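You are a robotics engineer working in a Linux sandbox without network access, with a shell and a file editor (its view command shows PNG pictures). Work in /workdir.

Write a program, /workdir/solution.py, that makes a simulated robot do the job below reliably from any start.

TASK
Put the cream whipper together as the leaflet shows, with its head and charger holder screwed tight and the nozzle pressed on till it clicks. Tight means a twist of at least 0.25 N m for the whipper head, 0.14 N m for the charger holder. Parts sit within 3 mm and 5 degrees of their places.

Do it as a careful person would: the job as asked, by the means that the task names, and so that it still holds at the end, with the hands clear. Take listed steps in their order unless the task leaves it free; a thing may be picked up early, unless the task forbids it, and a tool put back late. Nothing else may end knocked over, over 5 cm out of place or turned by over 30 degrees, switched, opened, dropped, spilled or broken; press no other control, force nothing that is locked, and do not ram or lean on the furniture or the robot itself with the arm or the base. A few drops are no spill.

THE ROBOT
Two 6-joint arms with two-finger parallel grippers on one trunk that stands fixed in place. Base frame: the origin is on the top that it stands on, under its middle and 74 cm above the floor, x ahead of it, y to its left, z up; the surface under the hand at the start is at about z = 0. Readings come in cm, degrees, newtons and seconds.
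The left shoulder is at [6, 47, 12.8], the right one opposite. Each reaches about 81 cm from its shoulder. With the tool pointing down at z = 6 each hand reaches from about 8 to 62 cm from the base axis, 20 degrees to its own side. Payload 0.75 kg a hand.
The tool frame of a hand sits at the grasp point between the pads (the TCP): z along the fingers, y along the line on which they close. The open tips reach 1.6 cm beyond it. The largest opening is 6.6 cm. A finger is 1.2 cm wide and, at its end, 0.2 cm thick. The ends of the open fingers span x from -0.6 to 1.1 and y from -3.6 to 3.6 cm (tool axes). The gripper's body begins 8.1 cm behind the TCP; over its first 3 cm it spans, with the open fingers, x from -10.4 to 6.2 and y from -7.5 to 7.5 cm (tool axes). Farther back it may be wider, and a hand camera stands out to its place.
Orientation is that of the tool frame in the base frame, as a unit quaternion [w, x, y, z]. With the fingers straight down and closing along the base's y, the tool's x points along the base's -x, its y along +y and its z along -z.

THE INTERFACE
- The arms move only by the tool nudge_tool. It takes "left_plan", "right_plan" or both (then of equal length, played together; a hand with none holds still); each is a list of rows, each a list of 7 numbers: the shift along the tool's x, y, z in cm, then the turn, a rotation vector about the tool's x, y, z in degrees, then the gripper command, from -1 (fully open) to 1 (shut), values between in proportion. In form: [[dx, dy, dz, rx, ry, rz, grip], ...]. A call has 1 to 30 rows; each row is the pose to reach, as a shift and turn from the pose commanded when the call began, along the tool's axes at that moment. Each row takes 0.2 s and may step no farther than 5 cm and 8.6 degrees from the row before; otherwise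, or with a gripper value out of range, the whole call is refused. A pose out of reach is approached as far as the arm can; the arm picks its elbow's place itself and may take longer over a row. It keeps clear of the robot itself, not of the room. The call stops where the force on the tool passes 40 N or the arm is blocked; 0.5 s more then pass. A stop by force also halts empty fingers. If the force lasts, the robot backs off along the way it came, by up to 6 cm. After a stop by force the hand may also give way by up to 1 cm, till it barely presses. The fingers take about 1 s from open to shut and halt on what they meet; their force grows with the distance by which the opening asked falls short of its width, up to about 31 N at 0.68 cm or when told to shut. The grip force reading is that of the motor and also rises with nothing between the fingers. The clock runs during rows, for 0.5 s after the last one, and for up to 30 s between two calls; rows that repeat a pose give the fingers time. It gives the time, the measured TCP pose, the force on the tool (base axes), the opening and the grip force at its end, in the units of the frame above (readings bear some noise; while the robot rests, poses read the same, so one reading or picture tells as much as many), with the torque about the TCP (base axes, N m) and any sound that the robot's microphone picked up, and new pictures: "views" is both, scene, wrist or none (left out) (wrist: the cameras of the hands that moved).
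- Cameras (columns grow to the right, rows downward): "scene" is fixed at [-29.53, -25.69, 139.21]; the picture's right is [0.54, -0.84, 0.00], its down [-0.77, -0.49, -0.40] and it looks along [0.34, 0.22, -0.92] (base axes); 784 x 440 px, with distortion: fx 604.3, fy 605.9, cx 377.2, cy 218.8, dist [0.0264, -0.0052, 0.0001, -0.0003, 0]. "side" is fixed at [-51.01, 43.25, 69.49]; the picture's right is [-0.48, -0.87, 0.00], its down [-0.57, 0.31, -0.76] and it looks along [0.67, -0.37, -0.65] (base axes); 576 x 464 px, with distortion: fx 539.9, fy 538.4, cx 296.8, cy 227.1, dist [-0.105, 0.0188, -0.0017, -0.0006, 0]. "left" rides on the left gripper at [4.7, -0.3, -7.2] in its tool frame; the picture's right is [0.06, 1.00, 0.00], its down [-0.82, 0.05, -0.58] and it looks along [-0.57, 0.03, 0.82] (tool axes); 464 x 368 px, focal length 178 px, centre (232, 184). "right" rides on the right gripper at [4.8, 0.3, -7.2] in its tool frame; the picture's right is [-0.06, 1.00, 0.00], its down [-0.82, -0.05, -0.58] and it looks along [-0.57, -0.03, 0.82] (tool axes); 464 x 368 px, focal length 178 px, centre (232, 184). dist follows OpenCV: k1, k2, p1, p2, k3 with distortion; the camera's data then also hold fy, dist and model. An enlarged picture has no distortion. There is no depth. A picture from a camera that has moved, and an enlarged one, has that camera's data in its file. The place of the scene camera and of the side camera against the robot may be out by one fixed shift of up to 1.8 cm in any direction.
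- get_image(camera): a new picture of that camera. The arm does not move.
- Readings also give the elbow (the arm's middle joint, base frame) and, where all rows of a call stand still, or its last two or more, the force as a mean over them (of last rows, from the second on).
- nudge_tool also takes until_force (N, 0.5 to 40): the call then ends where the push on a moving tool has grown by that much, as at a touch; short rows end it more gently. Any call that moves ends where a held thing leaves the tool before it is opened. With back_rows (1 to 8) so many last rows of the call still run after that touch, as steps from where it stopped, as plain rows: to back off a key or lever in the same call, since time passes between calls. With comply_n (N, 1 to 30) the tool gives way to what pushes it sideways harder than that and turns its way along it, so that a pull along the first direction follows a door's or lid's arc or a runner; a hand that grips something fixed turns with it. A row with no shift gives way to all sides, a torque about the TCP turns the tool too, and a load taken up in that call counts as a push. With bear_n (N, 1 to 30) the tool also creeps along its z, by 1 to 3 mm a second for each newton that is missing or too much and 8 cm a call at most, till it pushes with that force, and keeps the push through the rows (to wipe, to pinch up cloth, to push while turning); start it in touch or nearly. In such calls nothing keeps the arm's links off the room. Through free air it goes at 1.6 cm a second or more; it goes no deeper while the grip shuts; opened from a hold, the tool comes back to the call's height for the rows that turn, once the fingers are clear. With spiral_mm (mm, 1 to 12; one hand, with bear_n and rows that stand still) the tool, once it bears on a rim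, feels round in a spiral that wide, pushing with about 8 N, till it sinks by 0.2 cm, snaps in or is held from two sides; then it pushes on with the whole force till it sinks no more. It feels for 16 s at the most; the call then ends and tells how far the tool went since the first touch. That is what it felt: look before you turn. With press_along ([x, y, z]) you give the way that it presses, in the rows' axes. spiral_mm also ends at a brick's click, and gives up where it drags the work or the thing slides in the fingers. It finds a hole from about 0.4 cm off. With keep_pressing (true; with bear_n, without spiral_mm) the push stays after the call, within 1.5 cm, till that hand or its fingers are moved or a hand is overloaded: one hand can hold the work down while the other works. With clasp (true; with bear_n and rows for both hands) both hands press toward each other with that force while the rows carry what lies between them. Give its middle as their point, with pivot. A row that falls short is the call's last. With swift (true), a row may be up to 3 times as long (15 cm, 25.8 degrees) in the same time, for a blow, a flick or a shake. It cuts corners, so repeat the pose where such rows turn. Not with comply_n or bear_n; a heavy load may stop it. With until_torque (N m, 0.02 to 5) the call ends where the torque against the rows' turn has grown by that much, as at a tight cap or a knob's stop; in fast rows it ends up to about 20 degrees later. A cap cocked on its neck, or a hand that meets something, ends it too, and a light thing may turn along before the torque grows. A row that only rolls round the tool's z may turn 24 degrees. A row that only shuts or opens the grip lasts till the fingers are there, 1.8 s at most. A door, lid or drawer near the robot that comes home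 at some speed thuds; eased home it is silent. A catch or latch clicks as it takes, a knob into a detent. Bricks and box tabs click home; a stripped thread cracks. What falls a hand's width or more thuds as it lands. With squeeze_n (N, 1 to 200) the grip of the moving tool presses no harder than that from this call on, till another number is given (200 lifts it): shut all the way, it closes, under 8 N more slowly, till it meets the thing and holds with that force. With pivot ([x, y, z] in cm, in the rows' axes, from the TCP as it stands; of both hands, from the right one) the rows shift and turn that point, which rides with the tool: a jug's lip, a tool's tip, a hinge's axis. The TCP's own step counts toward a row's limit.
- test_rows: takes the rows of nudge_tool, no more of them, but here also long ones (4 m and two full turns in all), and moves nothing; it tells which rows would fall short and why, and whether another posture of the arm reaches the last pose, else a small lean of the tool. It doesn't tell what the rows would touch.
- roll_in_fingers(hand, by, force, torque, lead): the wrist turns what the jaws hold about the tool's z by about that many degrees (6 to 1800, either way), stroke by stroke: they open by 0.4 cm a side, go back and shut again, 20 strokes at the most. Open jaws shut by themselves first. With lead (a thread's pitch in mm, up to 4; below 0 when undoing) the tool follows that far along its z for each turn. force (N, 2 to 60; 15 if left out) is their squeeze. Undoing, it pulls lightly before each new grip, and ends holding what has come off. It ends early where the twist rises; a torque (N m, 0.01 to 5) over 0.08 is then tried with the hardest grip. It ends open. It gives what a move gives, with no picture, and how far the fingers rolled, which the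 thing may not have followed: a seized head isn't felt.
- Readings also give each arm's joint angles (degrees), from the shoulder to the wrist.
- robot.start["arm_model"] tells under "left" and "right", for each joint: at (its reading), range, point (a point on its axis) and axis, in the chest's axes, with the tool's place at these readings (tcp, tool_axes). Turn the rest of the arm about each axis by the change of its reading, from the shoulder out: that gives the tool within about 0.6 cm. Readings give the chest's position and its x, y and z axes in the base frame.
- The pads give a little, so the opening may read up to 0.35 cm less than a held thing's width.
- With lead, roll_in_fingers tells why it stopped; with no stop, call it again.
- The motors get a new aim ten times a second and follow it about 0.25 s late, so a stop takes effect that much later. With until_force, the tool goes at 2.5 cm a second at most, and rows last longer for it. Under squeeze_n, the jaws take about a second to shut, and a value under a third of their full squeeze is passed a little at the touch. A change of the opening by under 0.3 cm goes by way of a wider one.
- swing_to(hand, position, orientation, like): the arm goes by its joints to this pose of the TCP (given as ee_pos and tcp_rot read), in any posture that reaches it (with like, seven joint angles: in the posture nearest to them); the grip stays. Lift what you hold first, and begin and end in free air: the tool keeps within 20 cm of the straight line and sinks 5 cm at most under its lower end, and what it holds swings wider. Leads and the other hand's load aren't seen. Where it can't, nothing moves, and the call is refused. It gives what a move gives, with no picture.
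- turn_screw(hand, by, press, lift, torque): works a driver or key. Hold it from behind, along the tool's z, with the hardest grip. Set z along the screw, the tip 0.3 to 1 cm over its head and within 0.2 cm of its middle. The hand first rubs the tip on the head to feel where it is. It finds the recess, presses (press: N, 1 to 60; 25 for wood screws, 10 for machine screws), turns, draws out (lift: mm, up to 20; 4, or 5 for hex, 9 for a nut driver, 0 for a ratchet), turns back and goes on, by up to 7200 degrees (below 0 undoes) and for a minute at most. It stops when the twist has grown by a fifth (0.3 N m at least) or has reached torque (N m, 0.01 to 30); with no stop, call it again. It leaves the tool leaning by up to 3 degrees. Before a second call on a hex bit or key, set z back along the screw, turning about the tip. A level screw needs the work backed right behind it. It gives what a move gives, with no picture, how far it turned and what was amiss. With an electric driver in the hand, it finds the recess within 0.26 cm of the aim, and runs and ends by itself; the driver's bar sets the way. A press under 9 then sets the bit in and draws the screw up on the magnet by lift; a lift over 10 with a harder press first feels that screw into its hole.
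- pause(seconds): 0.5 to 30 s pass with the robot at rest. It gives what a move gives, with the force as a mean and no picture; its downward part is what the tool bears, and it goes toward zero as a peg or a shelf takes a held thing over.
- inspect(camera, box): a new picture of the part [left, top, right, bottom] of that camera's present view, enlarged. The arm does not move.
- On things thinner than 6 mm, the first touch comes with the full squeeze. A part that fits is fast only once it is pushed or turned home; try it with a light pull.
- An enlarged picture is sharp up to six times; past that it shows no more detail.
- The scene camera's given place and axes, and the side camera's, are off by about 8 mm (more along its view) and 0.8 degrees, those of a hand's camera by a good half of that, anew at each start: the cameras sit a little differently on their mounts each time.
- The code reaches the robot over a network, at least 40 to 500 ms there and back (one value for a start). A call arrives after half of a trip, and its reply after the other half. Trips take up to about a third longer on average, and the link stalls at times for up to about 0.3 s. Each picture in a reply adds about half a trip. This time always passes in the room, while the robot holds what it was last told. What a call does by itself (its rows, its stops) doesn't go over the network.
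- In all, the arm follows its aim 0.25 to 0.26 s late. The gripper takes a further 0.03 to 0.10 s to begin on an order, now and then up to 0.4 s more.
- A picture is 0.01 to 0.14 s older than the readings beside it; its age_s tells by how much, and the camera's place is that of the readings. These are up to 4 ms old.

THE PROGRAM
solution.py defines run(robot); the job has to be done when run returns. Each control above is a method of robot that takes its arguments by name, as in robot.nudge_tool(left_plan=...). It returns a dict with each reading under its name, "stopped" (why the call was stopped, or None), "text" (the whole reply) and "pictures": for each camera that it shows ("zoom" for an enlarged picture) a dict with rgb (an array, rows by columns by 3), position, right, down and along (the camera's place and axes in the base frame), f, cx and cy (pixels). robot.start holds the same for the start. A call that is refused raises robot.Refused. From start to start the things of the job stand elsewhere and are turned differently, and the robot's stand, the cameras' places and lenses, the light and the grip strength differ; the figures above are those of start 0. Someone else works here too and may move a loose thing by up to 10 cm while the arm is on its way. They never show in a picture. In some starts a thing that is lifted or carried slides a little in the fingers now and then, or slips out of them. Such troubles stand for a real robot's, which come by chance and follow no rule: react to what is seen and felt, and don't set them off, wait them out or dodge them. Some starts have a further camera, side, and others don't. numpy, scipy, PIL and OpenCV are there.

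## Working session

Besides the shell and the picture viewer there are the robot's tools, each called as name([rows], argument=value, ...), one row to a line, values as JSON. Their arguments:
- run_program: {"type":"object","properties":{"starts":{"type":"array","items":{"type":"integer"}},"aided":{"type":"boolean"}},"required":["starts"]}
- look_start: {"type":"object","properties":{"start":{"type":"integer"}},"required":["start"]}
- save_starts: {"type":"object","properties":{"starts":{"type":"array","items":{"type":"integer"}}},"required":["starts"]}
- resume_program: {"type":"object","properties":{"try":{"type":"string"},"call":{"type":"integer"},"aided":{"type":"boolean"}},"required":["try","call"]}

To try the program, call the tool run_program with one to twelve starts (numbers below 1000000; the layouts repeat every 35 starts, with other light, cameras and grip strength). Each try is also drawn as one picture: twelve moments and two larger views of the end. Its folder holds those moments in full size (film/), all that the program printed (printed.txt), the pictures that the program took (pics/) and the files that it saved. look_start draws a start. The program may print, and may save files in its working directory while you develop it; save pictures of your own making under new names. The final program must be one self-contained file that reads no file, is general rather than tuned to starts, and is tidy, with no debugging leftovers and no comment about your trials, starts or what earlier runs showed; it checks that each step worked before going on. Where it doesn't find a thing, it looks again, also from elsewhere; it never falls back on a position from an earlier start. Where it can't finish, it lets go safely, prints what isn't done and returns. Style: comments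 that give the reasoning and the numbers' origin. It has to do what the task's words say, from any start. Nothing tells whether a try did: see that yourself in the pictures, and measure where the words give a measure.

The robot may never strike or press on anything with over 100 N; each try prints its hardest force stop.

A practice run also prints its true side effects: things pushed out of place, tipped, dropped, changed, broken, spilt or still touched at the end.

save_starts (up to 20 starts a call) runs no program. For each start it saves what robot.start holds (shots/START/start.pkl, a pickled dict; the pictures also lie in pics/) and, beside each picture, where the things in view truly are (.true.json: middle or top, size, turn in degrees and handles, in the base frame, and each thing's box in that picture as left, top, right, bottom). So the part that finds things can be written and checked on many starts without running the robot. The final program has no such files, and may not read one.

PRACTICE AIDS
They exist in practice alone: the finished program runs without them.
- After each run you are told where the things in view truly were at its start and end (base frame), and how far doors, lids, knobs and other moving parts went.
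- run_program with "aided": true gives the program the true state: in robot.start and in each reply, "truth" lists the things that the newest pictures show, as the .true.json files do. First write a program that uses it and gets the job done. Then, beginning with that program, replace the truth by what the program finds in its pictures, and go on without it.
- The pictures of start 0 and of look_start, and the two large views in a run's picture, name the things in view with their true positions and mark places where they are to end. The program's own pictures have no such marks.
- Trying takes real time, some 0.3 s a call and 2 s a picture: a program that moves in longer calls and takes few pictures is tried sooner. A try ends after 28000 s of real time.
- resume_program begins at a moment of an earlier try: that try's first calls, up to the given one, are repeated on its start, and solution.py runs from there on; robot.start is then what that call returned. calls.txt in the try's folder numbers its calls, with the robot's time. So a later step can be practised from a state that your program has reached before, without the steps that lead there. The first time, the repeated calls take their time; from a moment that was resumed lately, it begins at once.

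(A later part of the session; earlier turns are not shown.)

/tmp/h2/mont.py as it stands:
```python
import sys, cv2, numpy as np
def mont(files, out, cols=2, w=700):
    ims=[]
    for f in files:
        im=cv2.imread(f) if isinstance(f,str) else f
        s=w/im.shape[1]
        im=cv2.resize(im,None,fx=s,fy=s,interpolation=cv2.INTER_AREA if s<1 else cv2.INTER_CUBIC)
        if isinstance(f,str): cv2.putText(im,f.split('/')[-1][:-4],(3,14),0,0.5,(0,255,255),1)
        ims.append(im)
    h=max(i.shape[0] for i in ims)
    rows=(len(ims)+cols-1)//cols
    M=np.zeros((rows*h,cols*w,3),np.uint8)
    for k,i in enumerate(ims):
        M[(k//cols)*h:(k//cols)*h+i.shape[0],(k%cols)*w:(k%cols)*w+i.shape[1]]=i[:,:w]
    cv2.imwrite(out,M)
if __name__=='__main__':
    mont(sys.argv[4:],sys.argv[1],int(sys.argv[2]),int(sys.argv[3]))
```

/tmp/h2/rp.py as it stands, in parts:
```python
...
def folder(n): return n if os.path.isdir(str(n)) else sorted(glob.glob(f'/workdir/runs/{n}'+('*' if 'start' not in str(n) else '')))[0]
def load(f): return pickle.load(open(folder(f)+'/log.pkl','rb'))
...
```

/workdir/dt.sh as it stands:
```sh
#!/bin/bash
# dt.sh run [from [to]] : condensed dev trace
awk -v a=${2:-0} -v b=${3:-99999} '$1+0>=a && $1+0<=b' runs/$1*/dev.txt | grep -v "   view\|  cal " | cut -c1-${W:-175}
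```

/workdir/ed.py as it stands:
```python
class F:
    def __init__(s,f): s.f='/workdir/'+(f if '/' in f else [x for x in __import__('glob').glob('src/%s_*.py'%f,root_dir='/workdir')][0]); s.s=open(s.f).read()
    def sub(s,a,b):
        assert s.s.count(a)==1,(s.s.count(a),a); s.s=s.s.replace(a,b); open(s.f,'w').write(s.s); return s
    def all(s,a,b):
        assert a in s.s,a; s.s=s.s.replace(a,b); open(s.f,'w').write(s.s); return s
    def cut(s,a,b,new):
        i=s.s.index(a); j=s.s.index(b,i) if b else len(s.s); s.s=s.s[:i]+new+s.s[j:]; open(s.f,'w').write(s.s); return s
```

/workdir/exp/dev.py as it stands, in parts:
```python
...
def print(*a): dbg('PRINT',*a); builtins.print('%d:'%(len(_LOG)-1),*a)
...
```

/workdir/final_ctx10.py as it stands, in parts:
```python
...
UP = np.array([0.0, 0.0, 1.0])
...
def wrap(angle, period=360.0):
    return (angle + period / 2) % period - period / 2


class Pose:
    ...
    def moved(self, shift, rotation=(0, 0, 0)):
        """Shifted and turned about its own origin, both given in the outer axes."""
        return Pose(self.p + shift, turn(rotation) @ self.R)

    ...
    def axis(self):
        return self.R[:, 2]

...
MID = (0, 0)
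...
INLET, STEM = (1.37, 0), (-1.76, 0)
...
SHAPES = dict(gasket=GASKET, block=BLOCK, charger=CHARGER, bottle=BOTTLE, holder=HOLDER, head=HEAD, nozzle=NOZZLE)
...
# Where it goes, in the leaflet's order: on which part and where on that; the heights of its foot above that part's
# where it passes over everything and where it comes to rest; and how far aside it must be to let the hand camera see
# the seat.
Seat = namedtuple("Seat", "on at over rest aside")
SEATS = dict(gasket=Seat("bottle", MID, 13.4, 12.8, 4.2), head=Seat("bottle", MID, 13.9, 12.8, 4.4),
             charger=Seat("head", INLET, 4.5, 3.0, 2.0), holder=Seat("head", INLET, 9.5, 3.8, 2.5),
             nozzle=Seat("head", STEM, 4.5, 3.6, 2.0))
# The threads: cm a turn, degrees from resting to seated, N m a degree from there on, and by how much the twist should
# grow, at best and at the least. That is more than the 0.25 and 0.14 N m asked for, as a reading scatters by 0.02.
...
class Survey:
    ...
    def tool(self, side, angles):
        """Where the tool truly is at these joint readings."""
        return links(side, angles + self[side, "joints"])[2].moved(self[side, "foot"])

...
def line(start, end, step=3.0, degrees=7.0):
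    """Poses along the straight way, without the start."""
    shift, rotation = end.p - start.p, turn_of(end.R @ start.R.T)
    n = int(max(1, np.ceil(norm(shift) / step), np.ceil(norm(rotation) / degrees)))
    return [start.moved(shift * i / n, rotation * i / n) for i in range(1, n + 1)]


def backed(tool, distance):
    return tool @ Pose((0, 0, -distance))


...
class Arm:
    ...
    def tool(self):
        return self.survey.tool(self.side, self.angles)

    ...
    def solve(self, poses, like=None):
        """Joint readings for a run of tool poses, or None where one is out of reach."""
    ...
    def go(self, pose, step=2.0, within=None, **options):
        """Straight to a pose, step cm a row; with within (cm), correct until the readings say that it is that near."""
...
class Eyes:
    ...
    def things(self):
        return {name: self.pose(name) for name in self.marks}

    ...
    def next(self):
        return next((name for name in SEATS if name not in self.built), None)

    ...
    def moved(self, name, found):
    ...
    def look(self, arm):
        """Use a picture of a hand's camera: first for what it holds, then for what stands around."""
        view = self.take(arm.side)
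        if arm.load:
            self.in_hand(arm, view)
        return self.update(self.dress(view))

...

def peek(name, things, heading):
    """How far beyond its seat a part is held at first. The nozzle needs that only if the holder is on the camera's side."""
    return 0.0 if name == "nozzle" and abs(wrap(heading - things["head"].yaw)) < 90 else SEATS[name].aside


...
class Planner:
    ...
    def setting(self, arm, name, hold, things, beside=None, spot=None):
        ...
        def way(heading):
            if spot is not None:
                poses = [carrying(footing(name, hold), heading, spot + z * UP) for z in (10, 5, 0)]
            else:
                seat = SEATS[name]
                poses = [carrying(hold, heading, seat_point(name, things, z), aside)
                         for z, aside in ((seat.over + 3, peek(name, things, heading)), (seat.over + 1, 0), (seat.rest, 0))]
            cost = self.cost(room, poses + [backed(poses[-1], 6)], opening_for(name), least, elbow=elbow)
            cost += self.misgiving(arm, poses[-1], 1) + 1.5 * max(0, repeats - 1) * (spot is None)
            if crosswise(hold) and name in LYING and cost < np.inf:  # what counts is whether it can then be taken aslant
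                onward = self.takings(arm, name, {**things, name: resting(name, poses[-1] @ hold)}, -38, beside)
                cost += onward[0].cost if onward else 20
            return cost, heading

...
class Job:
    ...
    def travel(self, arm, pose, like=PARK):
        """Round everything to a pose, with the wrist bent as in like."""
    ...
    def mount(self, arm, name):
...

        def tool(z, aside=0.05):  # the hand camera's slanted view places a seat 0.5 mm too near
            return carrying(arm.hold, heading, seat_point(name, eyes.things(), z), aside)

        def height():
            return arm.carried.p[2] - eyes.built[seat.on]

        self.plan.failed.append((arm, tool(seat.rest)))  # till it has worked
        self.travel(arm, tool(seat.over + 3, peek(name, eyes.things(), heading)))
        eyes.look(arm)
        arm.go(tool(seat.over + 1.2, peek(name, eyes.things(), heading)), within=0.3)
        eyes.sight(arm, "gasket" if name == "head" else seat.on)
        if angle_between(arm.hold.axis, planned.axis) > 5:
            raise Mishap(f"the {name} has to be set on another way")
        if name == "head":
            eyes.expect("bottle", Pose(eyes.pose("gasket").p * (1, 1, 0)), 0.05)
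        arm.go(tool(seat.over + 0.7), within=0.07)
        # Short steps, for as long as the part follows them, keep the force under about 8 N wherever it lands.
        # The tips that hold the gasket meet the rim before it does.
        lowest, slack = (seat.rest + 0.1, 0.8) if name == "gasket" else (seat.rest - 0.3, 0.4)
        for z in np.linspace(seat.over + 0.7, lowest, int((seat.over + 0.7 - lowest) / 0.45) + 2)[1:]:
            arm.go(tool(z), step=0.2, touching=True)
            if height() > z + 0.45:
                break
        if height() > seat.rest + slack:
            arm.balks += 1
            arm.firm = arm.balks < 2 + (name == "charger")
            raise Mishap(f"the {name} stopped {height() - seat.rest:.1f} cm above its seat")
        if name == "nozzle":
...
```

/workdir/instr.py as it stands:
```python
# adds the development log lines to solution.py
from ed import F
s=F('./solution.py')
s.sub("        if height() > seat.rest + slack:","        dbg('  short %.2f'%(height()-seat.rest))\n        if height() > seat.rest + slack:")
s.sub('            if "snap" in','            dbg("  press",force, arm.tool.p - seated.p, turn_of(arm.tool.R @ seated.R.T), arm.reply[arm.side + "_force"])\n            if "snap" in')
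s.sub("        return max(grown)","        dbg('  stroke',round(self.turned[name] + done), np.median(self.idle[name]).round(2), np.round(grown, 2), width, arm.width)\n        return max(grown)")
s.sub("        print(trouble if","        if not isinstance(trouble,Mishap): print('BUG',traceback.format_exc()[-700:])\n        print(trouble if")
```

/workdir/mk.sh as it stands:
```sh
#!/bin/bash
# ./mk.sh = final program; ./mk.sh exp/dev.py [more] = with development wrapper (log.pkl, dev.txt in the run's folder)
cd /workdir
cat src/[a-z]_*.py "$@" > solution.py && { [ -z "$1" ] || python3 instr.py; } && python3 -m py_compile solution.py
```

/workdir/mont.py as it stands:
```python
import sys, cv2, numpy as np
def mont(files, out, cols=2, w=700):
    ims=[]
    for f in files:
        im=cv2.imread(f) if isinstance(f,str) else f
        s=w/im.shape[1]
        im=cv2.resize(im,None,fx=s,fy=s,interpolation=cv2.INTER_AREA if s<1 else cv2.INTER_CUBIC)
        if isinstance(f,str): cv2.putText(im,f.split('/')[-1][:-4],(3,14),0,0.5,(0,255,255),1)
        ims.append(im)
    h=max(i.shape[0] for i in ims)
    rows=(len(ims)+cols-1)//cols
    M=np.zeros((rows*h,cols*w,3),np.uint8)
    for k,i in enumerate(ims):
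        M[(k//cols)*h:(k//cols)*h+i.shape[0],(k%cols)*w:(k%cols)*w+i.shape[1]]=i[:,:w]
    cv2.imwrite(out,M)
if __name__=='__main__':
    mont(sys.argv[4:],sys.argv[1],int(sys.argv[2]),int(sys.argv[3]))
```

```bash
cd /workdir; python3 - <<'E'
from ed import F
F('f').sub('''        far = next((d for d in (6, 5, 4, 3) if self.solve([backed(self.tool, d)])), 0)
        self.go(backed(self.tool, far) if far else self.tool.moved(5 * UP), step=1.5)
''','''        for pose in [backed(self.tool, d) for d in (6, 5, 4, 3)] + [self.tool.moved(d * UP) for d in (5, 3, 1)]:
            if self.solve(line(self.tool, pose, 1.5)):
                return self.go(pose, step=1.5)
''')
E
./mk.sh exp/dev.py
```

```text
(no output)
```

run_program(starts=[20,21,22,23,24,25])

```text
start 20: the program ran to its end; ended at 1109 s after 605 calls; force stops 0; side effects: none; picture: runs/037_start20/film.png
truly, at the start (base frame, cm): whipper bottle middle [14.1, -6.9, 6.7], turned -87.0 degrees; whipper gasket middle [2.2, -8.8, 0.6], turned -106.0 degrees; gas charger middle [0.0, 11.0, 3.3], turned 172.0 degrees; whipper head middle [-0.1, -26.8, 2.2], turned -166.0 degrees; charger holder middle [22.1, -30.8, 3.6], turned -39.0 degrees; whipper nozzle middle [15.9, -28.4, 2.2], turned 1.0 degrees; leaflet middle [41.9, -9.5, 13.3], turned -80.0 degrees; espresso cup middle [51.0, 21.0, 2.8], turned -90.0 degrees
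truly, at the end (base frame, cm): whipper bottle middle [15.9, -9.1, 6.7], turned -90.0 degrees; whipper gasket middle [15.9, -9.2, 13.4], turned 67.0 degrees; gas charger middle [15.0, -8.1, 18.1], turned -145.0 degrees; whipper head middle [15.4, -9.5, 14.1], turned 132.0 degrees; charger holder middle [15.0, -8.1, 18.7], turned -4.0 degrees; whipper nozzle middle [17.1, -10.3, 17.1], turned -105.0 degrees
44: the right arm builds the whipper at [16. -8.]
303: the charger stopped 0.4 cm above its seat
324: the charger stopped 0.4 cm above its seat
347: the charger stopped 0.4 cm above its seat
605: the whipper is together
cpu 73 calls 606 time 1108

start 21: the program ran to its end; ended at 942 s after 461 calls; force stops 0; side effects: none; picture: runs/037_start21/film.png
truly, at the start (base frame, cm): whipper bottle middle [8.1, 24.9, 6.7], turned -92.0 degrees; whipper gasket middle [27.7, 11.7, 0.6], turned 81.0 degrees; gas charger middle [20.9, 12.0, 3.3], turned -176.0 degrees; whipper head middle [5.0, 11.8, 2.2], turned 56.0 degrees; charger holder middle [1.0, -21.4, 3.6], turned -28.0 degrees; whipper nozzle middle [23.7, 22.5, 2.2], turned 36.0 degrees; espresso cup middle [51.0, 41.0, 2.8], turned -90.0 degrees; charger block middle [19.0, 30.0, 1.6], turned -84.0 degrees
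truly, at the end (base frame, cm): whipper bottle middle [8.3, 25.4, 6.7], turned -94.0 degrees; whipper gasket middle [8.3, 25.4, 13.4], turned 34.0 degrees; gas charger middle [9.3, 24.6, 18.1], turned -176.0 degrees; whipper head middle [8.7, 25.9, 14.1], turned -41.0 degrees; charger holder middle [9.3, 24.6, 18.7], turned -51.0 degrees; whipper nozzle middle [7.0, 26.5, 17.2], turned -159.0 degrees; espresso cup middle [51.0, 41.0, 2.8], turned -90.0 degrees; charger block middle [19.0, 30.0, 1.6], turned -84.0 degrees
16: the left arm builds the whipper at [ 9. 25.]
461: the whipper is together
cpu 68 calls 462 time 941

start 22: the program ran to its end; ended at 944 s after 541 calls; force stops 0; side effects: none; picture: runs/037_start22/film.png
truly, at the start (base frame, cm): whipper bottle middle [12.0, 7.7, 6.7], turned -134.0 degrees; whipper gasket middle [-1.5, 11.7, 0.6], turned -101.0 degrees; gas charger middle [24.7, 12.7, 3.3], turned -66.0 degrees; whipper head middle [14.4, -7.1, 2.2], turned -125.0 degrees; charger holder middle [26.6, -10.8, 3.6], turned -144.0 degrees; whipper nozzle middle [9.5, -22.1, 2.2], turned -175.0 degrees; leaflet middle [42.6, 3.1, 13.3], turned -83.0 degrees; charger block middle [19.0, 20.0, 1.6], turned -84.0 degrees; espresso cup middle [51.0, 31.0, 2.8], turned -90.0 degrees
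truly, at the end (base frame, cm): whipper bottle middle [12.1, 8.3, 6.7], turned -137.0 degrees; whipper gasket middle [12.1, 8.2, 13.4], turned 62.0 degrees; gas charger middle [10.8, 8.3, 18.1], turned -84.0 degrees; whipper head middle [12.1, 7.7, 14.1], turned -179.0 degrees; charger holder middle [10.8, 8.3, 18.7], turned -144.0 degrees; whipper nozzle middle [13.9, 8.4, 17.1], turned -113.0 degrees; espresso cup middle [51.0, 31.0, 2.8], turned -90.0 degrees; charger block middle [19.0, 20.0, 1.6], turned -84.0 degrees
19: the left arm builds the whipper at [12.  8.]
541: the whipper is together
cpu 79 calls 542 time 944

start 23: the program ran to its end; ended at 1047 s after 544 calls; force stops 0; side effects: none; picture: runs/037_start23/film.png
truly, at the start (base frame, cm): whipper bottle middle [5.8, -15.9, 6.7], turned -27.0 degrees; whipper gasket middle [28.0, -19.7, 0.6], turned 179.0 degrees; gas charger middle [26.6, -8.4, 3.3], turned 78.0 degrees; whipper head middle [13.5, -1.1, 2.2], turned 123.0 degrees; charger holder middle [12.2, 17.8, 3.6], turned -109.0 degrees; whipper nozzle middle [12.7, 10.8, 2.2], turned 79.0 degrees; charger block middle [11.0, -30.0, 1.6], turned 96.0 degrees
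truly, at the end (base frame, cm): whipper bottle middle [5.8, -16.9, 6.7], turned -28.0 degrees; whipper gasket middle [5.8, -17.0, 13.4], turned -139.0 degrees; gas charger middle [4.9, -15.8, 18.1], turned -175.0 degrees; whipper head middle [5.3, -17.3, 14.1], turned 131.0 degrees; charger holder middle [4.9, -15.8, 18.7], turned -140.0 degrees; whipper nozzle middle [6.9, -18.1, 17.1], turned 107.0 degrees; charger block middle [11.0, -30.0, 1.6], turned 96.0 degrees
4: the head has moved by 1.0 cm
17: the right arm builds the whipper at [  6. -16.]
279: the head does not show where it should
291: the head does not show where it should
301: the head does not show where it should
313: the head does not show where it should
325: the head does not show where it should
544: the whipper is together
cpu 92 calls 545 time 1047

start 24: the program ran to its end; ended at 943 s after 481 calls; force stops 0; side effects: none; picture: runs/037_start24/film.png
truly, at the start (base frame, cm): whipper bottle middle [5.6, -15.7, 6.7], turned -89.0 degrees; whipper gasket middle [22.6, -11.0, 0.6], turned 45.0 degrees; gas charger middle [9.3, -34.0, 3.3], turned 150.0 degrees; whipper head middle [-4.2, -19.1, 2.2], turned -50.0 degrees; charger holder middle [4.0, 8.5, 3.6], turned 165.0 degrees; whipper nozzle middle [18.6, 9.9, 2.2], turned 56.0 degrees
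truly, at the end (base frame, cm): whipper bottle middle [5.6, -16.3, 6.7], turned -86.0 degrees; whipper gasket middle [5.6, -16.3, 13.4], turned 79.0 degrees; gas charger middle [4.3, -16.1, 18.1], turned 167.0 degrees; whipper head middle [5.5, -16.9, 14.1], turned 171.0 degrees; charger holder middle [4.3, -16.1, 18.7], turned 175.0 degrees; whipper nozzle middle [7.4, -16.6, 17.1], turned 133.0 degrees
16: the right arm builds the whipper at [  6. -16.]
481: the whipper is together
cpu 67 calls 482 time 943

start 25: the program ran to its end; ended at 989 s after 476 calls; force stops 0; side effects: none; picture: runs/037_start25/film.png
truly, at the start (base frame, cm): whipper bottle middle [11.9, -19.6, 6.7], turned 178.0 degrees; whipper gasket middle [20.5, 6.3, 0.6], turned 6.0 degrees; gas charger middle [7.2, 16.3, 3.3], turned 70.0 degrees; whipper head middle [7.0, -30.7, 2.2], turned 166.0 degrees; charger holder middle [8.4, -10.5, 3.6], turned -172.0 degrees; whipper nozzle middle [9.9, 4.1, 2.2], turned 174.0 degrees; espresso cup middle [51.0, 31.0, 2.8], turned -90.0 degrees; charger block middle [19.0, 20.0, 1.6], turned -84.0 degrees
truly, at the end (base frame, cm): whipper bottle middle [28.2, -16.5, 6.7], turned 164.0 degrees; whipper gasket middle [28.2, -16.5, 13.4], turned -9.0 degrees; gas charger middle [27.3, -15.5, 18.1], turned 39.0 degrees; whipper head middle [27.7, -17.0, 14.1], turned 131.0 degrees; charger holder middle [27.3, -15.5, 18.7], turned 167.0 degrees; whipper nozzle middle [29.4, -17.9, 17.1], turned 68.0 degrees
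41: the right arm builds the whipper at [ 28. -16.]
476: the whipper is together
cpu 68 calls 477 time 989
```

```bash
cd /workdir; ./dt.sh 037_start20 280 400; echo ------; W=200 awk '$1+0>=255 && $1+0<=350' runs/037_start23/dev.txt | cut -c1-170
```

```text
280  550   hand charger 0.42/0.55 pinch [0.32 0.   1.45] axis [ 0.26  0.   -0.96] w 1.62
282  552   hand charger 0.59/0.68 pinch [ 0.38 -0.    1.31] axis [ 0.28  0.   -0.96] w 1.62
283  554 >> mount left charger
286  568   hand charger 0.66/0.64 pinch [ 0.39 -0.    1.27] axis [ 0.28  0.   -0.96] w 1.62
289  570   hand charger 0.70/0.72 pinch [ 0.4  -0.01  1.26] axis [ 0.28  0.   -0.96] w 1.62
289  570   sight head 0.69  fit-mark [ 0.01 -0.02 -0.17] tilt 0.3 true z 
303  587   short 0.44
303  587 PRINT the charger stopped 0.4 cm above its seat
303  587 >> regroup
306  591 ADVANCE ('charger', 'in')
306  591 >> mount left charger
308  592   hand charger 0.70/0.72 pinch [ 0.41 -0.01  1.26] axis [ 0.28  0.   -0.96] w 1.62
310  594   hand charger 0.70/0.71 pinch [ 0.42 -0.01  1.26] axis [ 0.28  0.   -0.96] w 1.62
310  594   sight head 0.69  fit-mark [ 0.01 -0.02 -0.2 ] tilt 0.3 true z 
324  611   short 0.41
324  611 PRINT the charger stopped 0.4 cm above its seat
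324  611 >> regroup
327  615 ADVANCE ('charger', 'in')
327  615 >> mount left charger
331  632   hand charger 0.76/0.83 pinch [ 0.41 -0.01  1.28] axis [ 0.29  0.   -0.96] w 1.61
333  634   hand charger 0.75/0.84 pinch [ 0.4  -0.01  1.28] axis [ 0.29  0.   -0.96] w 1.61
333  634   sight head 0.70  fit-mark [ 0.   -0.01 -0.17] tilt 0.2 true z 
347  651   short 0.41
347  651 PRINT the charger stopped 0.4 cm above its seat
347  651 >> regroup
350  655 ADVANCE ('charger', 'in')
350  655 >> stow left
350  655 >> put left [24.  0.  0.]
352  661   hand charger 0.78/0.81 pinch [ 0.4  -0.02  1.29] axis [ 0.3   0.   -0.95] w 1.61
360  672   sight charger 0.92  fit-mark [0.   0.01 0.3 ] tilt 0.0 true z 
360  672 ADVANCE ('charger', 'in')
360  672 >> pick charger right lean 0 cost 0.1
367  694   sight charger 0.86  fit-mark [-0.01  0.01  0.02] tilt 0.2 true z 
370  697   sight charger 0.77  fit-mark [-0.   -0.05  0.12] tilt 0.2 true z 
381  709   hand charger 0.42/0.46 pinch [ 0.24 -0.01  1.35] axis [-0. -0. -1.] w 1.56
383  711   hand charger 0.47/0.51 pinch [ 0.25 -0.02  1.32] axis [-0.01 -0.   -1.  ] w 1.56
384  714 >> mount right charger
386  718   hand charger 0.56/0.62 pinch [ 0.27 -0.03  1.28] axis [-0.01 -0.   -1.  ] w 1.56
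388  720   hand charger 0.58/0.64 pinch [ 0.28 -0.03  1.28] axis [-0.01 -0.   -1.  ] w 1.56
388  720   sight head 0.72  fit-mark [ 0.02  0.   -0.23] tilt 0.4 true z 
398  733   short 0.02
------
257  486   view right hol:0.77 noz:0.60 
257  486   sight holder 0.77  fit-mark [-0.02  0.21 -0.28] tilt 0.4 true z 
260  489   view right hol:0.76 
260  489   sight holder 0.76  fit-mark [-0.    0.11 -0.14] tilt 0.2 true z 
271  499   hand holder 0.55/0.47 pinch [ 0.22 -0.01  1.38] axis [-0.49  0.   -0.87] w 2.73
273  500   hand holder 0.57/0.51 pinch [ 0.22 -0.01  1.36] axis [-0.49  0.   -0.87] w 2.73
273  500   view right  
274  502 >> mount right holder
277  512   hand holder 0.55/0.52 pinch [ 0.35 -0.01  1.6 ] axis [-0.48 -0.   -0.88] w 2.72
277  512   view right cha:0.93 
279  513   hand holder 0.48/0.43 pinch [ 0.36 -0.01  1.6 ] axis [-0.48 -0.   -0.88] w 2.72
279  513   view right cha:0.90 
279  513 PRINT the head does not show where it should
279  513 >> regroup
281  516 ADVANCE ('holder', 'on')
281  516 >> seek holder head
285  531   view scene blo:0.74 noz:0.43 hea:0.45 
286  534 ADVANCE ('holder', 'on')
286  534 >> mount right holder
289  547   hand holder 0.48/0.43 pinch [ 0.38 -0.01  1.59] axis [-0.48 -0.   -0.88] w 2.72
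289  547   view right noz:0.38 cha:0.90 
291  548   hand holder 0.51/0.48 pinch [ 0.38 -0.    1.57] axis [-0.47 -0.   -0.88] w 2.72
291  548   view right noz:0.35 cha:0.88 
291  548 PRINT the head does not show where it should
291  548 >> regroup
293  550 ADVANCE ('holder', 'on')
293  550 >> seek holder head
296  564   view scene blo:0.74 noz:0.41 hea:0.45 
296  564 ADVANCE ('holder', 'on')
296  564 >> mount right holder
299  580   hand holder 0.60/0.56 pinch [ 0.39 -0.01  1.57] axis [-0.47 -0.   -0.88] w 2.72
299  580   view right cha:0.90 
301  581   hand holder 0.63/0.58 pinch [ 0.4  -0.02  1.57] axis [-0.47 -0.   -0.88] w 2.72
301  581   view right cha:0.88 
301  581 PRINT the head does not show where it should
301  581 >> regroup
303  584 ADVANCE ('holder', 'on')
303  584 >> seek holder head
307  600   view scene blo:0.74 noz:0.42 hea:0.45 
308  603 ADVANCE ('holder', 'on')
308  603 >> mount right holder
311  615   hand holder 0.39/0.36 pinch [ 0.4  -0.02  1.64] axis [-0.43  0.   -0.9 ] w 2.72
311  615   view right noz:0.39 cha:0.89 
313  616   hand holder 0.50/0.50 pinch [ 0.48 -0.02  1.86] axis [-0.41  0.   -0.91] w 2.72
313  616   view right noz:0.38 cha:0.85 
313  616 PRINT the head does not show where it should
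313  616 >> regroup
315  619 ADVANCE ('holder', 'on')
315  619 >> seek holder head
318  632   view scene blo:0.74 noz:0.41 hea:0.45 
319  636 ADVANCE ('holder', 'on')
319  636 >> mount right holder
322  647   hand holder 0.53/0.54 pinch [ 0.5  -0.03  1.85] axis [-0.4   0.   -0.92] w 2.72
322  647   view right noz:0.41 cha:0.88 
325  649   hand holder 0.56/0.57 pinch [ 0.51 -0.03  1.82] axis [-0.4   0.   -0.92] w 2.72
325  649   view right noz:0.43 cha:0.85 
325  649 PRINT the head does not show where it should
325  649 >> regroup
327  652 ADVANCE ('holder', 'on')
327  652 >> seek holder head
330  665   view scene blo:0.74 noz:0.42 hea:0.45 
330  665 ADVANCE ('holder', 'on')
330  665 >> mount right holder
333  681   hand holder 0.64/0.65 pinch [ 0.42 -0.03  1.83] axis [-0.32  0.   -0.95] w 2.72
333  681   view right noz:0.36 cha:0.83 
336  683   hand holder 0.67/0.67 pinch [ 0.42 -0.03  1.84] axis [-0.32  0.   -0.95] w 2.72
336  683   view right hea:0.67 cha:0.79 
336  683   sight head 0.67  fit-mark [ 0.02  0.04 -0.24] tilt 0.5 true z 
```

View /workdir/runs/037_start23/film.png

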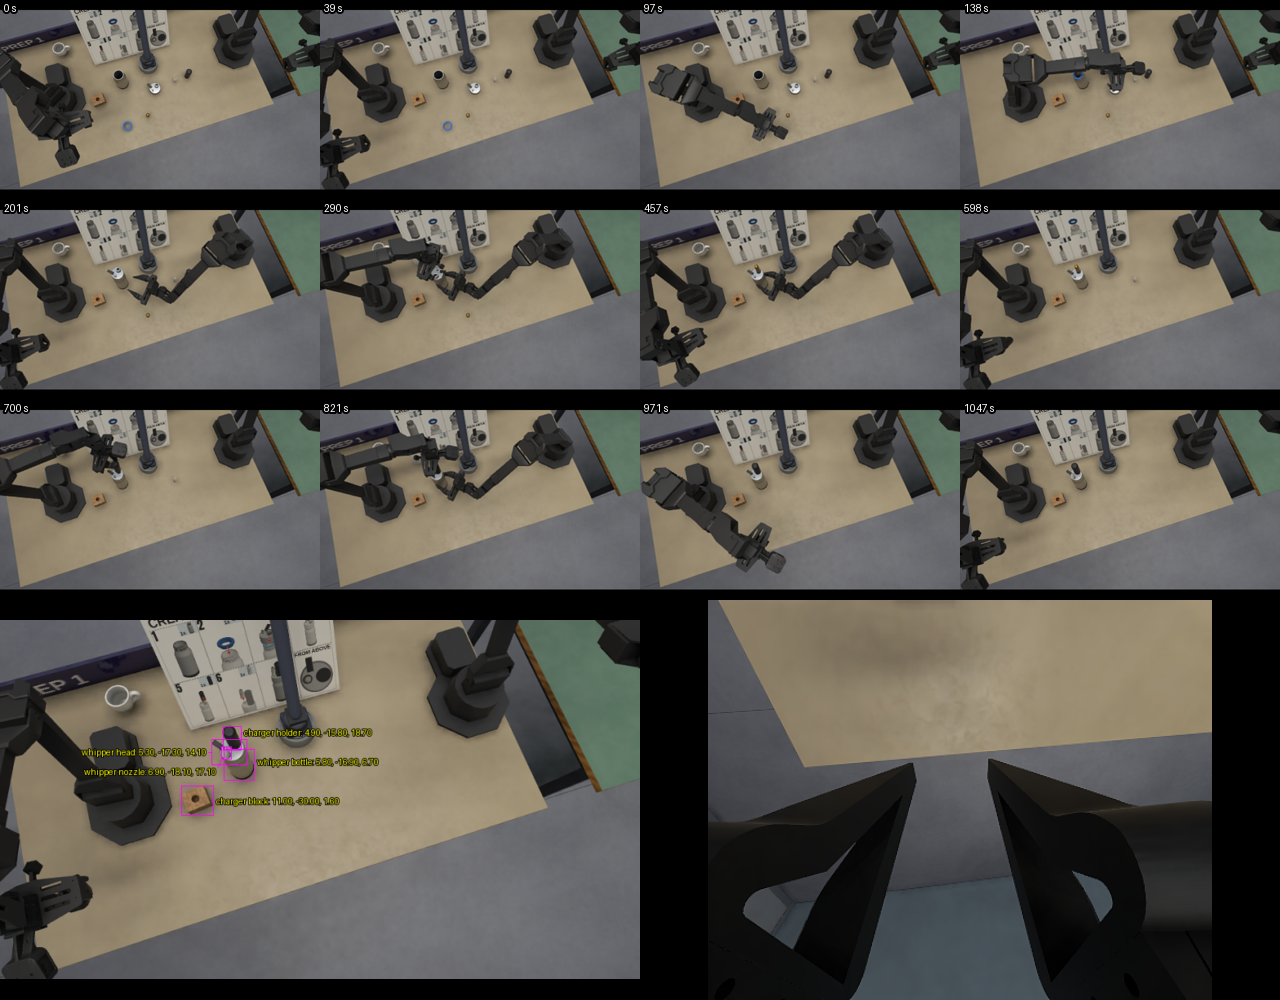

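```bash
cd /workdir; cat rp.py | head -70; python3 rp.py 037_start23 277,279,313,325,336; cp v/m.png v/m1.png; python3 rp.py 037_start20 286,289,310,333,388; python3 - <<'E'
from rp import *
L=load('037_start20')
for i in list(range(288,304))+list(range(333,348)):
    n,k,r=L[i]
    if 'time' in r: print(i,n,np.array(r['left_ee_pos']),np.array(r['left_force']),r['left_gripper_width'],np.array(r['left_joint angles']))
E
```

```text
"""Offline replay: rp.replay(folder, upto, own=False) runs the current sources (or the run's own solution.py) on the logged replies."""
import sys,glob,pickle,cv2,numpy as np,os
from mont import mont
class Stop(BaseException): pass
def unpack(r):
    r=dict(r); r['pictures']={k:dict(p,rgb=cv2.imdecode(p['rgb'],1)) for k,p in r['pictures'].items()}; return r
def folder(n): return n if os.path.isdir(str(n)) else sorted(glob.glob(f'/workdir/runs/{n}'+('*' if 'start' not in str(n) else '')))[0]
def load(f): return pickle.load(open(folder(f)+'/log.pkl','rb'))
class Robot:
    class Refused(Exception): pass
    def __init__(s,L,upto,hook): s.L=L; s.i=0; s.hook=hook; s.miss=0; s.upto=upto; s.start=unpack(L[0][2])
    def __getattr__(s,n):
        def f(**k):
            if s.i>=min(s.upto,len(s.L)-1): raise Stop
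            if n=='swing_to' and s.L[s.i+1][0]!=n: raise s.Refused('refused')
            if s.L[s.i+1][0]!=n:
                s.miss+=1
                if s.miss>25: print('DIVERGED at',s.i,n,s.L[s.i+1][0]); raise Stop
                if n in('nudge_tool','pause'): return unpack(next(s.L[j][2] for j in range(s.i,-1,-1) if 'time' in s.L[j][2]))
                while s.L[s.i+1][0]!=n: s.i+=1
            s.i+=1
            if s.hook: s.hook(s.i)
            return unpack(s.L[s.i][2])
        return f
def source(f=None):
    G={'__name__':'sol'}
    for p in [folder(f)+'/solution.py'] if f else sorted(glob.glob('/workdir/src/[a-z]_*.py'))+['/workdir/exp/dev.py']: exec(compile(open(p).read(),p,'exec'),G)
    return G
def replay(f,upto=10**9,own=True,hook=None):
    """returns (globals, job, log); stops before call upto+1"""
    G=source(f if own else None); L=load(f); G['_ST']['replay']=1
    J=G['Job']; init=J.__init__; box=[]
    def i2(self,*a): box.append(self); init(self,*a)
    J.__init__=i2
    try: G['_run'](G['_Spy'](Robot(L,upto,hook and (lambda i:hook(G,box[0],L,i)))))
    except Stop: pass
    return G,box[0],L
def pic(L,i):
    r=unpack(L[i][2]); return next(iter(r['pictures'].values()))
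def draw(G,view,items,S=2,gain=1.3,col=(0,255,0),im=None):
    if im is None: im=np.clip(cv2.resize(view.rgb[...,::-1],None,fx=S,fy=S,interpolation=cv2.INTER_CUBIC)*float(gain),0,255).astype('u1')
    for sh,po in items:
        o=G['Outline'](view,sh,po,[x for x in items if x[1] is not po],spacing=8/S)
        for u in (o.uv+.5)*S-.5: cv2.circle(im,tuple(np.int32(u*16)),12,col,-1,cv2.LINE_AA,4)
    return im
def sheet(f,calls,out='/workdir/v/m.png',cols=4,w=400):
    L=load(f); ims=[]
    for i in calls:
        if i<len(L) and L[i][2]['pictures']:
            im=np.clip(pic(L,i)['rgb'][...,::-1]*1.2,0,255).astype('u1').copy(); cv2.putText(im,str(i),(3,16),0,.6,(0,255,255),2); ims.append(im)
    mont(ims,out,cols,w)
if __name__=='__main__':
    a=sys.argv[2:]; calls=[]
    for x in a: calls+=list(range(int(x.split('-')[0]),int(x.split('-')[-1])+1))
    sheet(sys.argv[1],calls)
288 nudge_tool [14.37 -4.42 21.31] [  1.3 -16.1   3.2] 1.62 [  82.2   25.8    0.    57.3   -3.7   85.6 -158.2]
290 nudge_tool [15.64 -5.99 21.41] [-2.1 14.3 -7.4] 1.62 [  81.    29.4    0.    51.2   -3.6   86.9 -159.3]
291 nudge_tool [15.29 -6.11 21.26] [-0.5  7.7 -1.7] 1.62 [  81.4   30.1    0.    50.3   -3.6   87.6 -159.1]
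292 nudge_tool [15.57 -6.05 20.88] [ 0.6 -4.2  4.1] 1.62 [  81.1   30.3    0.    50.8   -3.6   87.4 -159.3]
293 nudge_tool [15.46 -6.02 21.  ] [-1.3 10.6 -6.7] 1.62 [  81.2   30.3    0.    50.5   -3.6   87.8 -159.3]
294 nudge_tool [15.44 -6.12 20.8 ] [  1.6 -15.    5. ] 1.62 [  81.2   30.3    0.    50.9   -3.5   87.2 -159.3]
295 nudge_tool [15.44 -6.12 20.76] [ 0.4 -2.1 -1.1] 1.62 [  81.2   30.3    0.    51.    -3.5   87.1 -159.3]
296 nudge_tool [15.44 -6.12 20.78] [ 0.8 -2.5 -1.6] 1.62 [  81.2   30.2    0.    51.    -3.5   87.1 -159.3]
297 nudge_tool [15.44 -6.12 20.8 ] [ 0.4  1.4 -1.9] 1.62 [  81.2   30.2    0.    50.9   -3.5   87.1 -159.3]
298 nudge_tool [15.45 -6.12 20.72] [  1.9 -14.8   4.9] 1.62 [  81.2   30.2    0.    51.1   -3.5   87.  -159.3]
299 nudge_tool [15.38 -6.09 19.98] [  2.7 -17.4   4.1] 1.62 [  81.3   30.2    0.    52.6   -3.5   85.9 -158.8]
300 nudge_tool [15.39 -6.07 19.36] [  1.9 -19.3   4.1] 1.62 [  81.3   30.     0.    54.    -3.5   84.7 -158.8]
301 nudge_tool [15.42 -6.11 19.2 ] [  1.7 -15.2   3.7] 1.62 [  81.3   30.     0.    54.4   -3.7   84.3 -158.7]
302 nudge_tool [15.41 -6.07 19.18] [  2.5 -16.    6.5] 1.62 [  81.4   29.5    0.    55.3   -3.8   83.5 -158.7]
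303 nudge_tool [15.39 -6.02 19.17] [  1.9 -14.1   9.7] 1.62 [  81.4   28.9    0.    56.4   -3.8   82.5 -158.4]
334 nudge_tool [15.8  -5.95 21.5 ] [-3.5 13.9 -6.1] 1.61 [ 75.6  29.4   0.   51.6  10.7  86.8 150.7]
335 nudge_tool [15.88 -6.02 21.49] [-3.7 12.5 -5.4] 1.61 [ 75.6  29.9   0.   50.9  10.5  87.2 150.8]
336 nudge_tool [15.98 -6.01 21.35] [-4.2 13.8 -4.4] 1.61 [ 75.4  30.    0.   50.8  10.7  87.3 150.8]
337 nudge_tool [15.83 -6.11 21.28] [-3.4 15.3 -6.6] 1.61 [ 75.6  30.2   0.   50.6  10.7  87.4 150.8]
338 nudge_tool [16.06 -6.05 21.28] [ 0. -1.  1.] 1.61 [ 75.4  30.3   0.   50.5  10.7  87.4 150.5]
339 nudge_tool [15.88 -6.12 21.22] [-2.   6.6 -2.8] 1.61 [ 75.6  30.3   0.   50.6  10.6  87.4 150.7]
340 nudge_tool [16.01 -5.97 21.06] [ 2.3 -5.3  0.4] 1.61 [ 75.4  30.5   0.   50.6  10.6  87.8 150.6]
341 nudge_tool [15.74 -6.21 21.16] [  3.5 -13.1   3.2] 1.61 [ 75.8  30.4   0.   50.5  10.3  87.2 151. ]
342 nudge_tool [15.96 -6.2  20.65] [  3.8 -17.7   4.1] 1.61 [ 75.6  30.4   0.   51.5  10.4  86.4 150.6]
343 nudge_tool [15.96 -6.19 20.4 ] [  4.1 -19.    5.2] 1.61 [ 75.6  30.1   0.   52.5  10.5  85.6 150.6]
344 nudge_tool [15.89 -6.14 19.98] [  3.2 -17.1   5.4] 1.61 [ 75.6  30.    0.   53.4  10.6  85.  150.4]
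345 nudge_tool [15.89 -6.16 19.43] [  4.9 -16.3   5. ] 1.61 [ 75.6  29.9   0.   54.7  10.6  83.9 150.3]
346 nudge_tool [15.88 -6.11 19.42] [  3.5 -15.    5.6] 1.61 [ 75.6  29.3   0.   55.7  10.7  83.  150.1]
347 nudge_tool [15.9  -6.16 19.42] [ 3.1 -9.7  9.8] 1.61 [ 75.4  29.2   0.   56.1  11.   82.5 150. ]Traceback (most recent call last):
  File "/workdir/rp.py", line 54, in <module>
    for x in a: calls+=list(range(int(x.split('-')[0]),int(x.split('-')[-1])+1))
                                  ~~~^^^^^^^^^^^^^^^^^
ValueError: invalid literal for int() with base 10: '277,279,313,325,336'
Traceback (most recent call last):
  File "/workdir/rp.py", line 54, in <module>
    for x in a: calls+=list(range(int(x.split('-')[0]),int(x.split('-')[-1])+1))
                                  ~~~^^^^^^^^^^^^^^^^^
ValueError: invalid literal for int() with base 10: '286,289,310,333,388'
```

```bash
cd /workdir; python3 rp.py 037_start23 277 279 313 336; cp v/m.png v/m1.png; python3 rp.py 037_start20 286 289 333 388; python3 -c "
import cv2,numpy as np
cv2.imwrite('v/m.png',np.vstack([cv2.imread('v/m1.png'),cv2.imread('v/m.png')]))"; grep -h "short" runs/03[357]*/dev.txt | awk '{print $4}' | sort -n | tr '\n' ' '; echo; for r in runs/037*; do grep -h "mount\|short" $r/dev.txt | awk '{printf "%s %s | ", $4, $6}'; echo; done
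```

```text
-0.13 -0.11 -0.10 -0.09 -0.07 -0.06 -0.06 -0.05 -0.04 -0.03 -0.03 -0.02 -0.02 -0.02 -0.02 -0.02 -0.01 -0.01 -0.00 0.00 0.01 0.01 0.01 0.02 0.02 0.02 0.02 0.03 0.03 0.03 0.03 0.04 0.04 0.04 0.04 0.04 0.04 0.05 0.05 0.05 0.06 0.07 0.08 0.08 0.08 0.09 0.09 0.09 0.11 0.11 0.12 0.12 0.13 0.14 0.16 0.16 0.16 0.16 0.19 0.19 0.20 0.20 0.21 0.21 0.23 0.24 0.24 0.25 0.25 0.25 0.27 0.29 0.32 0.37 0.41 0.41 0.44 0.47 0.48 
mount gasket | 0.29  | mount head | 0.05  | mount charger | 0.44  | mount charger | 0.41  | mount charger | 0.41  | mount charger | 0.02  | mount holder | 0.09  | mount nozzle | -0.02  | 
mount gasket | 0.13  | mount head | -0.01  | mount charger | 0.16  | mount holder | 0.03  | mount nozzle | -0.04  | 
mount gasket | 0.24  | mount head | -0.02  | mount charger | 0.19  | mount holder | 0.04  | mount nozzle | 0.02  | 
mount gasket | 0.16  | mount head | 0.04  | mount charger | 0.24  | mount holder | mount holder | mount holder | mount holder | mount holder | mount holder | 0.08  | mount nozzle | -0.07  | 
mount gasket | 0.47  | mount head | -0.02  | mount charger | 0.25  | mount holder | 0.11  | mount nozzle | -0.10  | 
mount gasket | 0.16  | mount head | 0.05  | mount charger | 0.08  | mount holder | 0.12  | mount nozzle | 0.04  | 
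```

View /workdir/v/m.png

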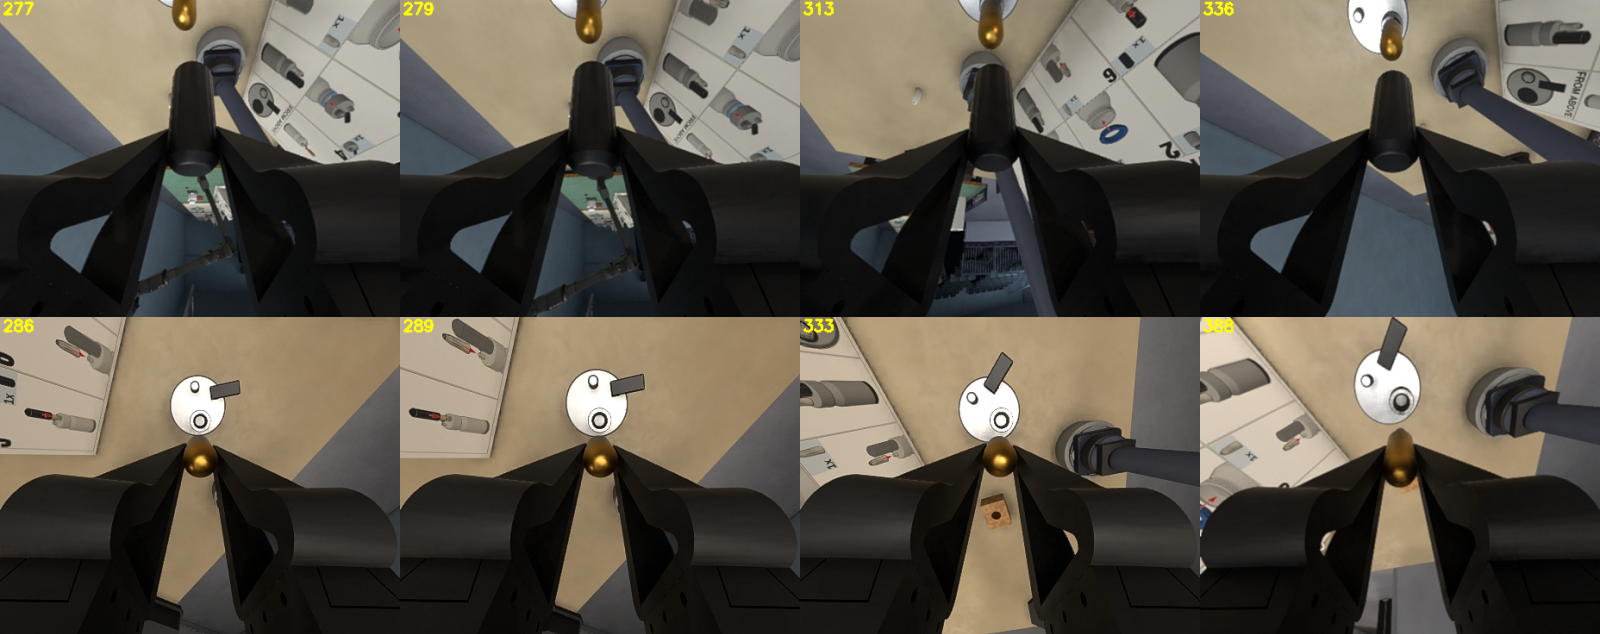

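```bash
cd /workdir; python3 - <<'E'
from ed import F
i=F('i')
i.sub('''def peek(name, things, heading):
    """How far beyond its seat a part is held at first. The nozzle needs that only if the holder is on the camera's side."""
    return 0.0 if name == "nozzle" and abs(wrap(heading - things["head"].yaw)) < 90 else SEATS[name].aside
''','''def peek(name, hold, things, heading):
    """How far beyond its seat a part is held at first. The nozzle needs that only if the holder is on the camera's side.

    It is less if the hand leans, as a seat past x = 5.4 in the tool frame would run off the hand camera's picture.
    """
    if name == "nozzle" and abs(wrap(heading - things["head"].yaw)) < 90:
        return 0.0
    seat = SEATS[name]
    below = hold((SHAPES[seat.on].height - seat.over - 1.2) * UP)
    return min(seat.aside, (5.4 - below[0]) / -hold.axis[2])
''')
i.sub("peek(name, things, heading)), (seat.over + 1, 0)","peek(name, hold, things, heading)), (seat.over + 1, 0)")
j=F('j')
j.sub('''        self.travel(arm, tool(seat.over + 3, peek(name, eyes.things(), heading)))
        eyes.look(arm)
        arm.go(tool(seat.over + 1.2, peek(name, eyes.things(), heading)), within=0.3)
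''','''        aside = peek(name, arm.hold, eyes.things(), heading)
        self.travel(arm, tool(seat.over + 3, aside))
        eyes.look(arm)
        arm.go(tool(seat.over + 1.2, aside), within=0.3)
''')
j.sub('''        lowest, slack = (seat.rest + 0.1, 0.8) if name == "gasket" else (seat.rest - 0.3, 0.4)
''','''        lowest = seat.rest + 0.1 if name == "gasket" else seat.rest - 0.3
''')
j.sub("        if height() > seat.rest + slack:","        if height() > seat.rest + seat.slack:")
c=F('c')
c.sub('''# where it passes over everything and where it comes to rest; and how far aside it must be to let the hand camera see
# the seat.
Seat = namedtuple("Seat", "on at over rest aside")
SEATS = dict(gasket=Seat("bottle", MID, 13.4, 12.8, 4.2), head=Seat("bottle", MID, 13.9, 12.8, 4.4),
             charger=Seat("head", INLET, 4.5, 3.0, 2.0), holder=Seat("head", INLET, 9.5, 3.8, 2.5),
             nozzle=Seat("head", STEM, 4.5, 3.6, 2.0))
''','''# where it passes over everything and where it comes to rest; how much higher it may seem to stop, which is less than if
# it had met a rim; and how far aside it must be to let the hand camera see the seat.
Seat = namedtuple("Seat", "on at over rest slack aside")
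SEATS = dict(gasket=Seat("bottle", MID, 13.4, 12.8, 0.8, 4.2), head=Seat("bottle", MID, 13.9, 12.8, 0.4, 4.4),
             charger=Seat("head", INLET, 4.5, 3.0, 0.7, 2.0), holder=Seat("head", INLET, 9.5, 3.8, 0.4, 2.5),
             nozzle=Seat("head", STEM, 4.5, 3.6, 0.4, 2.0))
''')
F('./instr.py').all("seat.rest + slack","seat.rest + seat.slack")
E
./mk.sh exp/dev.py && cat lv.py; python3 - <<'E'
from rp import *
for s in (71,74,79,84,85,89):
    L=load('036_start%d'%s); ck=sorted(glob.glob(folder('036_start%d'%s)+'/ck*.pkl'))[-1]
    k=int(ck[-7:-4]); out=[]
    for i in range(k,len(L)):
        r=L[i][2]
        if r['pictures']:
            T={t['name']:t for t in r.get('truth',[])}
            out.append('%d%s%s%s'%(i,list(r['pictures'])[0][:2],'H' if 'whipper head' in T else '','B' if 'whipper bottle' in T else ''))
            if 'whipper head' in T: h=T['whipper head']
    print(s,k,' '.join(out)); print({k:v for k,v in h.items() if k!='box'})
E
```

```text
# views of run 031 with lying parts
from rp import *
import io,time
G=source(); N=G['_N']
def job(run):
    f=sorted(glob.glob(folder(run)+'/ck*.pkl'))[-1]
    u=G['_Up'](open(f,'rb')); u.robot=None
    return u.load()
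def views(s):
    run=f'031_start{s}'; J=job(run); L=load(run); E=J.eyes
    z=[i for i,(n,k,r) in enumerate(L) if n=='get_image' and k['camera']=='scene']; i0=z[-2]
    last=None
    for i,(n,k,r) in enumerate(L):
        if 'time' in r: last=r
        if i>=i0 and n in('get_image','inspect'):
            for a in J.arms.values(): a.read(last)
            yield i,k['camera']+('Z' if n=='inspect' else ''),E,E.view(k['camera'],pic(L,i)),{N[t['name']]:t for t in r['truth'] if t['name'] in N}
71 77 78scHB 79zoHB 80zoHB 81siHB 82zoHB 83zoHB 84scHB 87leHB 89leHB 92leHB 100riHB 102riHB 105riHB
{'name': 'whipper head', 'centre': [19.1, -6.1, 2.2], 'size': [5.8, 7.1, 4.4], 'yaw': -159.0, 'tilt': 0, 'foot_top_z': [0.0, 4.4]}
74 80 81scHB 82zoHB 83zoHB 84siHB 85zoHB 86zoHB 87scHB 89leHB 91leHB 93leHB 95leHB 99riHB 101riHB 103riHB
{'name': 'whipper head', 'centre': [11.0, 20.7, 2.2], 'size': [5.8, 7.1, 4.4], 'yaw': 0.0, 'tilt': 175, 'foot_top_z': [-0.3, 4.6]}
79 62 62scHB 63scHB 64zoHB 65zoHB 66siHB 67zoHB 68zoHB 69scHB 71leHB 73leHB 75leHB 78leHB 82riHB 84riHB 87riHB
{'name': 'whipper head', 'centre': [2.6, 24.4, 2.2], 'size': [5.8, 7.1, 4.4], 'yaw': -73.0, 'tilt': 0, 'foot_top_z': [0.0, 4.4]}
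84 80 80scHB 81scHB 82zoHB 83zoHB 84siHB 85zoHB 86zoHB 87scHB 89leHB 91leHB 94leHB 98riHB 100riHB 102riHB
{'name': 'whipper head', 'centre': [25.5, 8.8, -71.8], 'size': [5.8, 7.1, 4.4], 'yaw': 156.0, 'tilt': 175, 'foot_top_z': [-74.3, -69.4]}
85 86 86scHB 87scHB 88zoHB 89zoHB 90siHB 91zoHB 92zoHB 93scHB 95leHB 97leHB 100leHB 104leHB 108riHB 110riHB 112riHB 115riHB
{'name': 'whipper head', 'centre': [35.5, 28.4, 2.9], 'size': [5.8, 7.1, 4.4], 'yaw': 53.0, 'tilt': 68, 'foot_top_z': [-2.1, 8.0]}
89 88 88scHB 89scHB 90zoHB 91zoHB 92siHB 93zoHB 94zoHB 95scHB 97leHB 99leHB 101leHB 105riHB 107riHB 109riHB 112riHB
{'name': 'whipper head', 'centre': [9.0, 10.0, 2.7], 'size': [5.8, 7.1, 4.4], 'yaw': -62.0, 'tilt': 90, 'foot_top_z': [-1.2, 6.6]}
```

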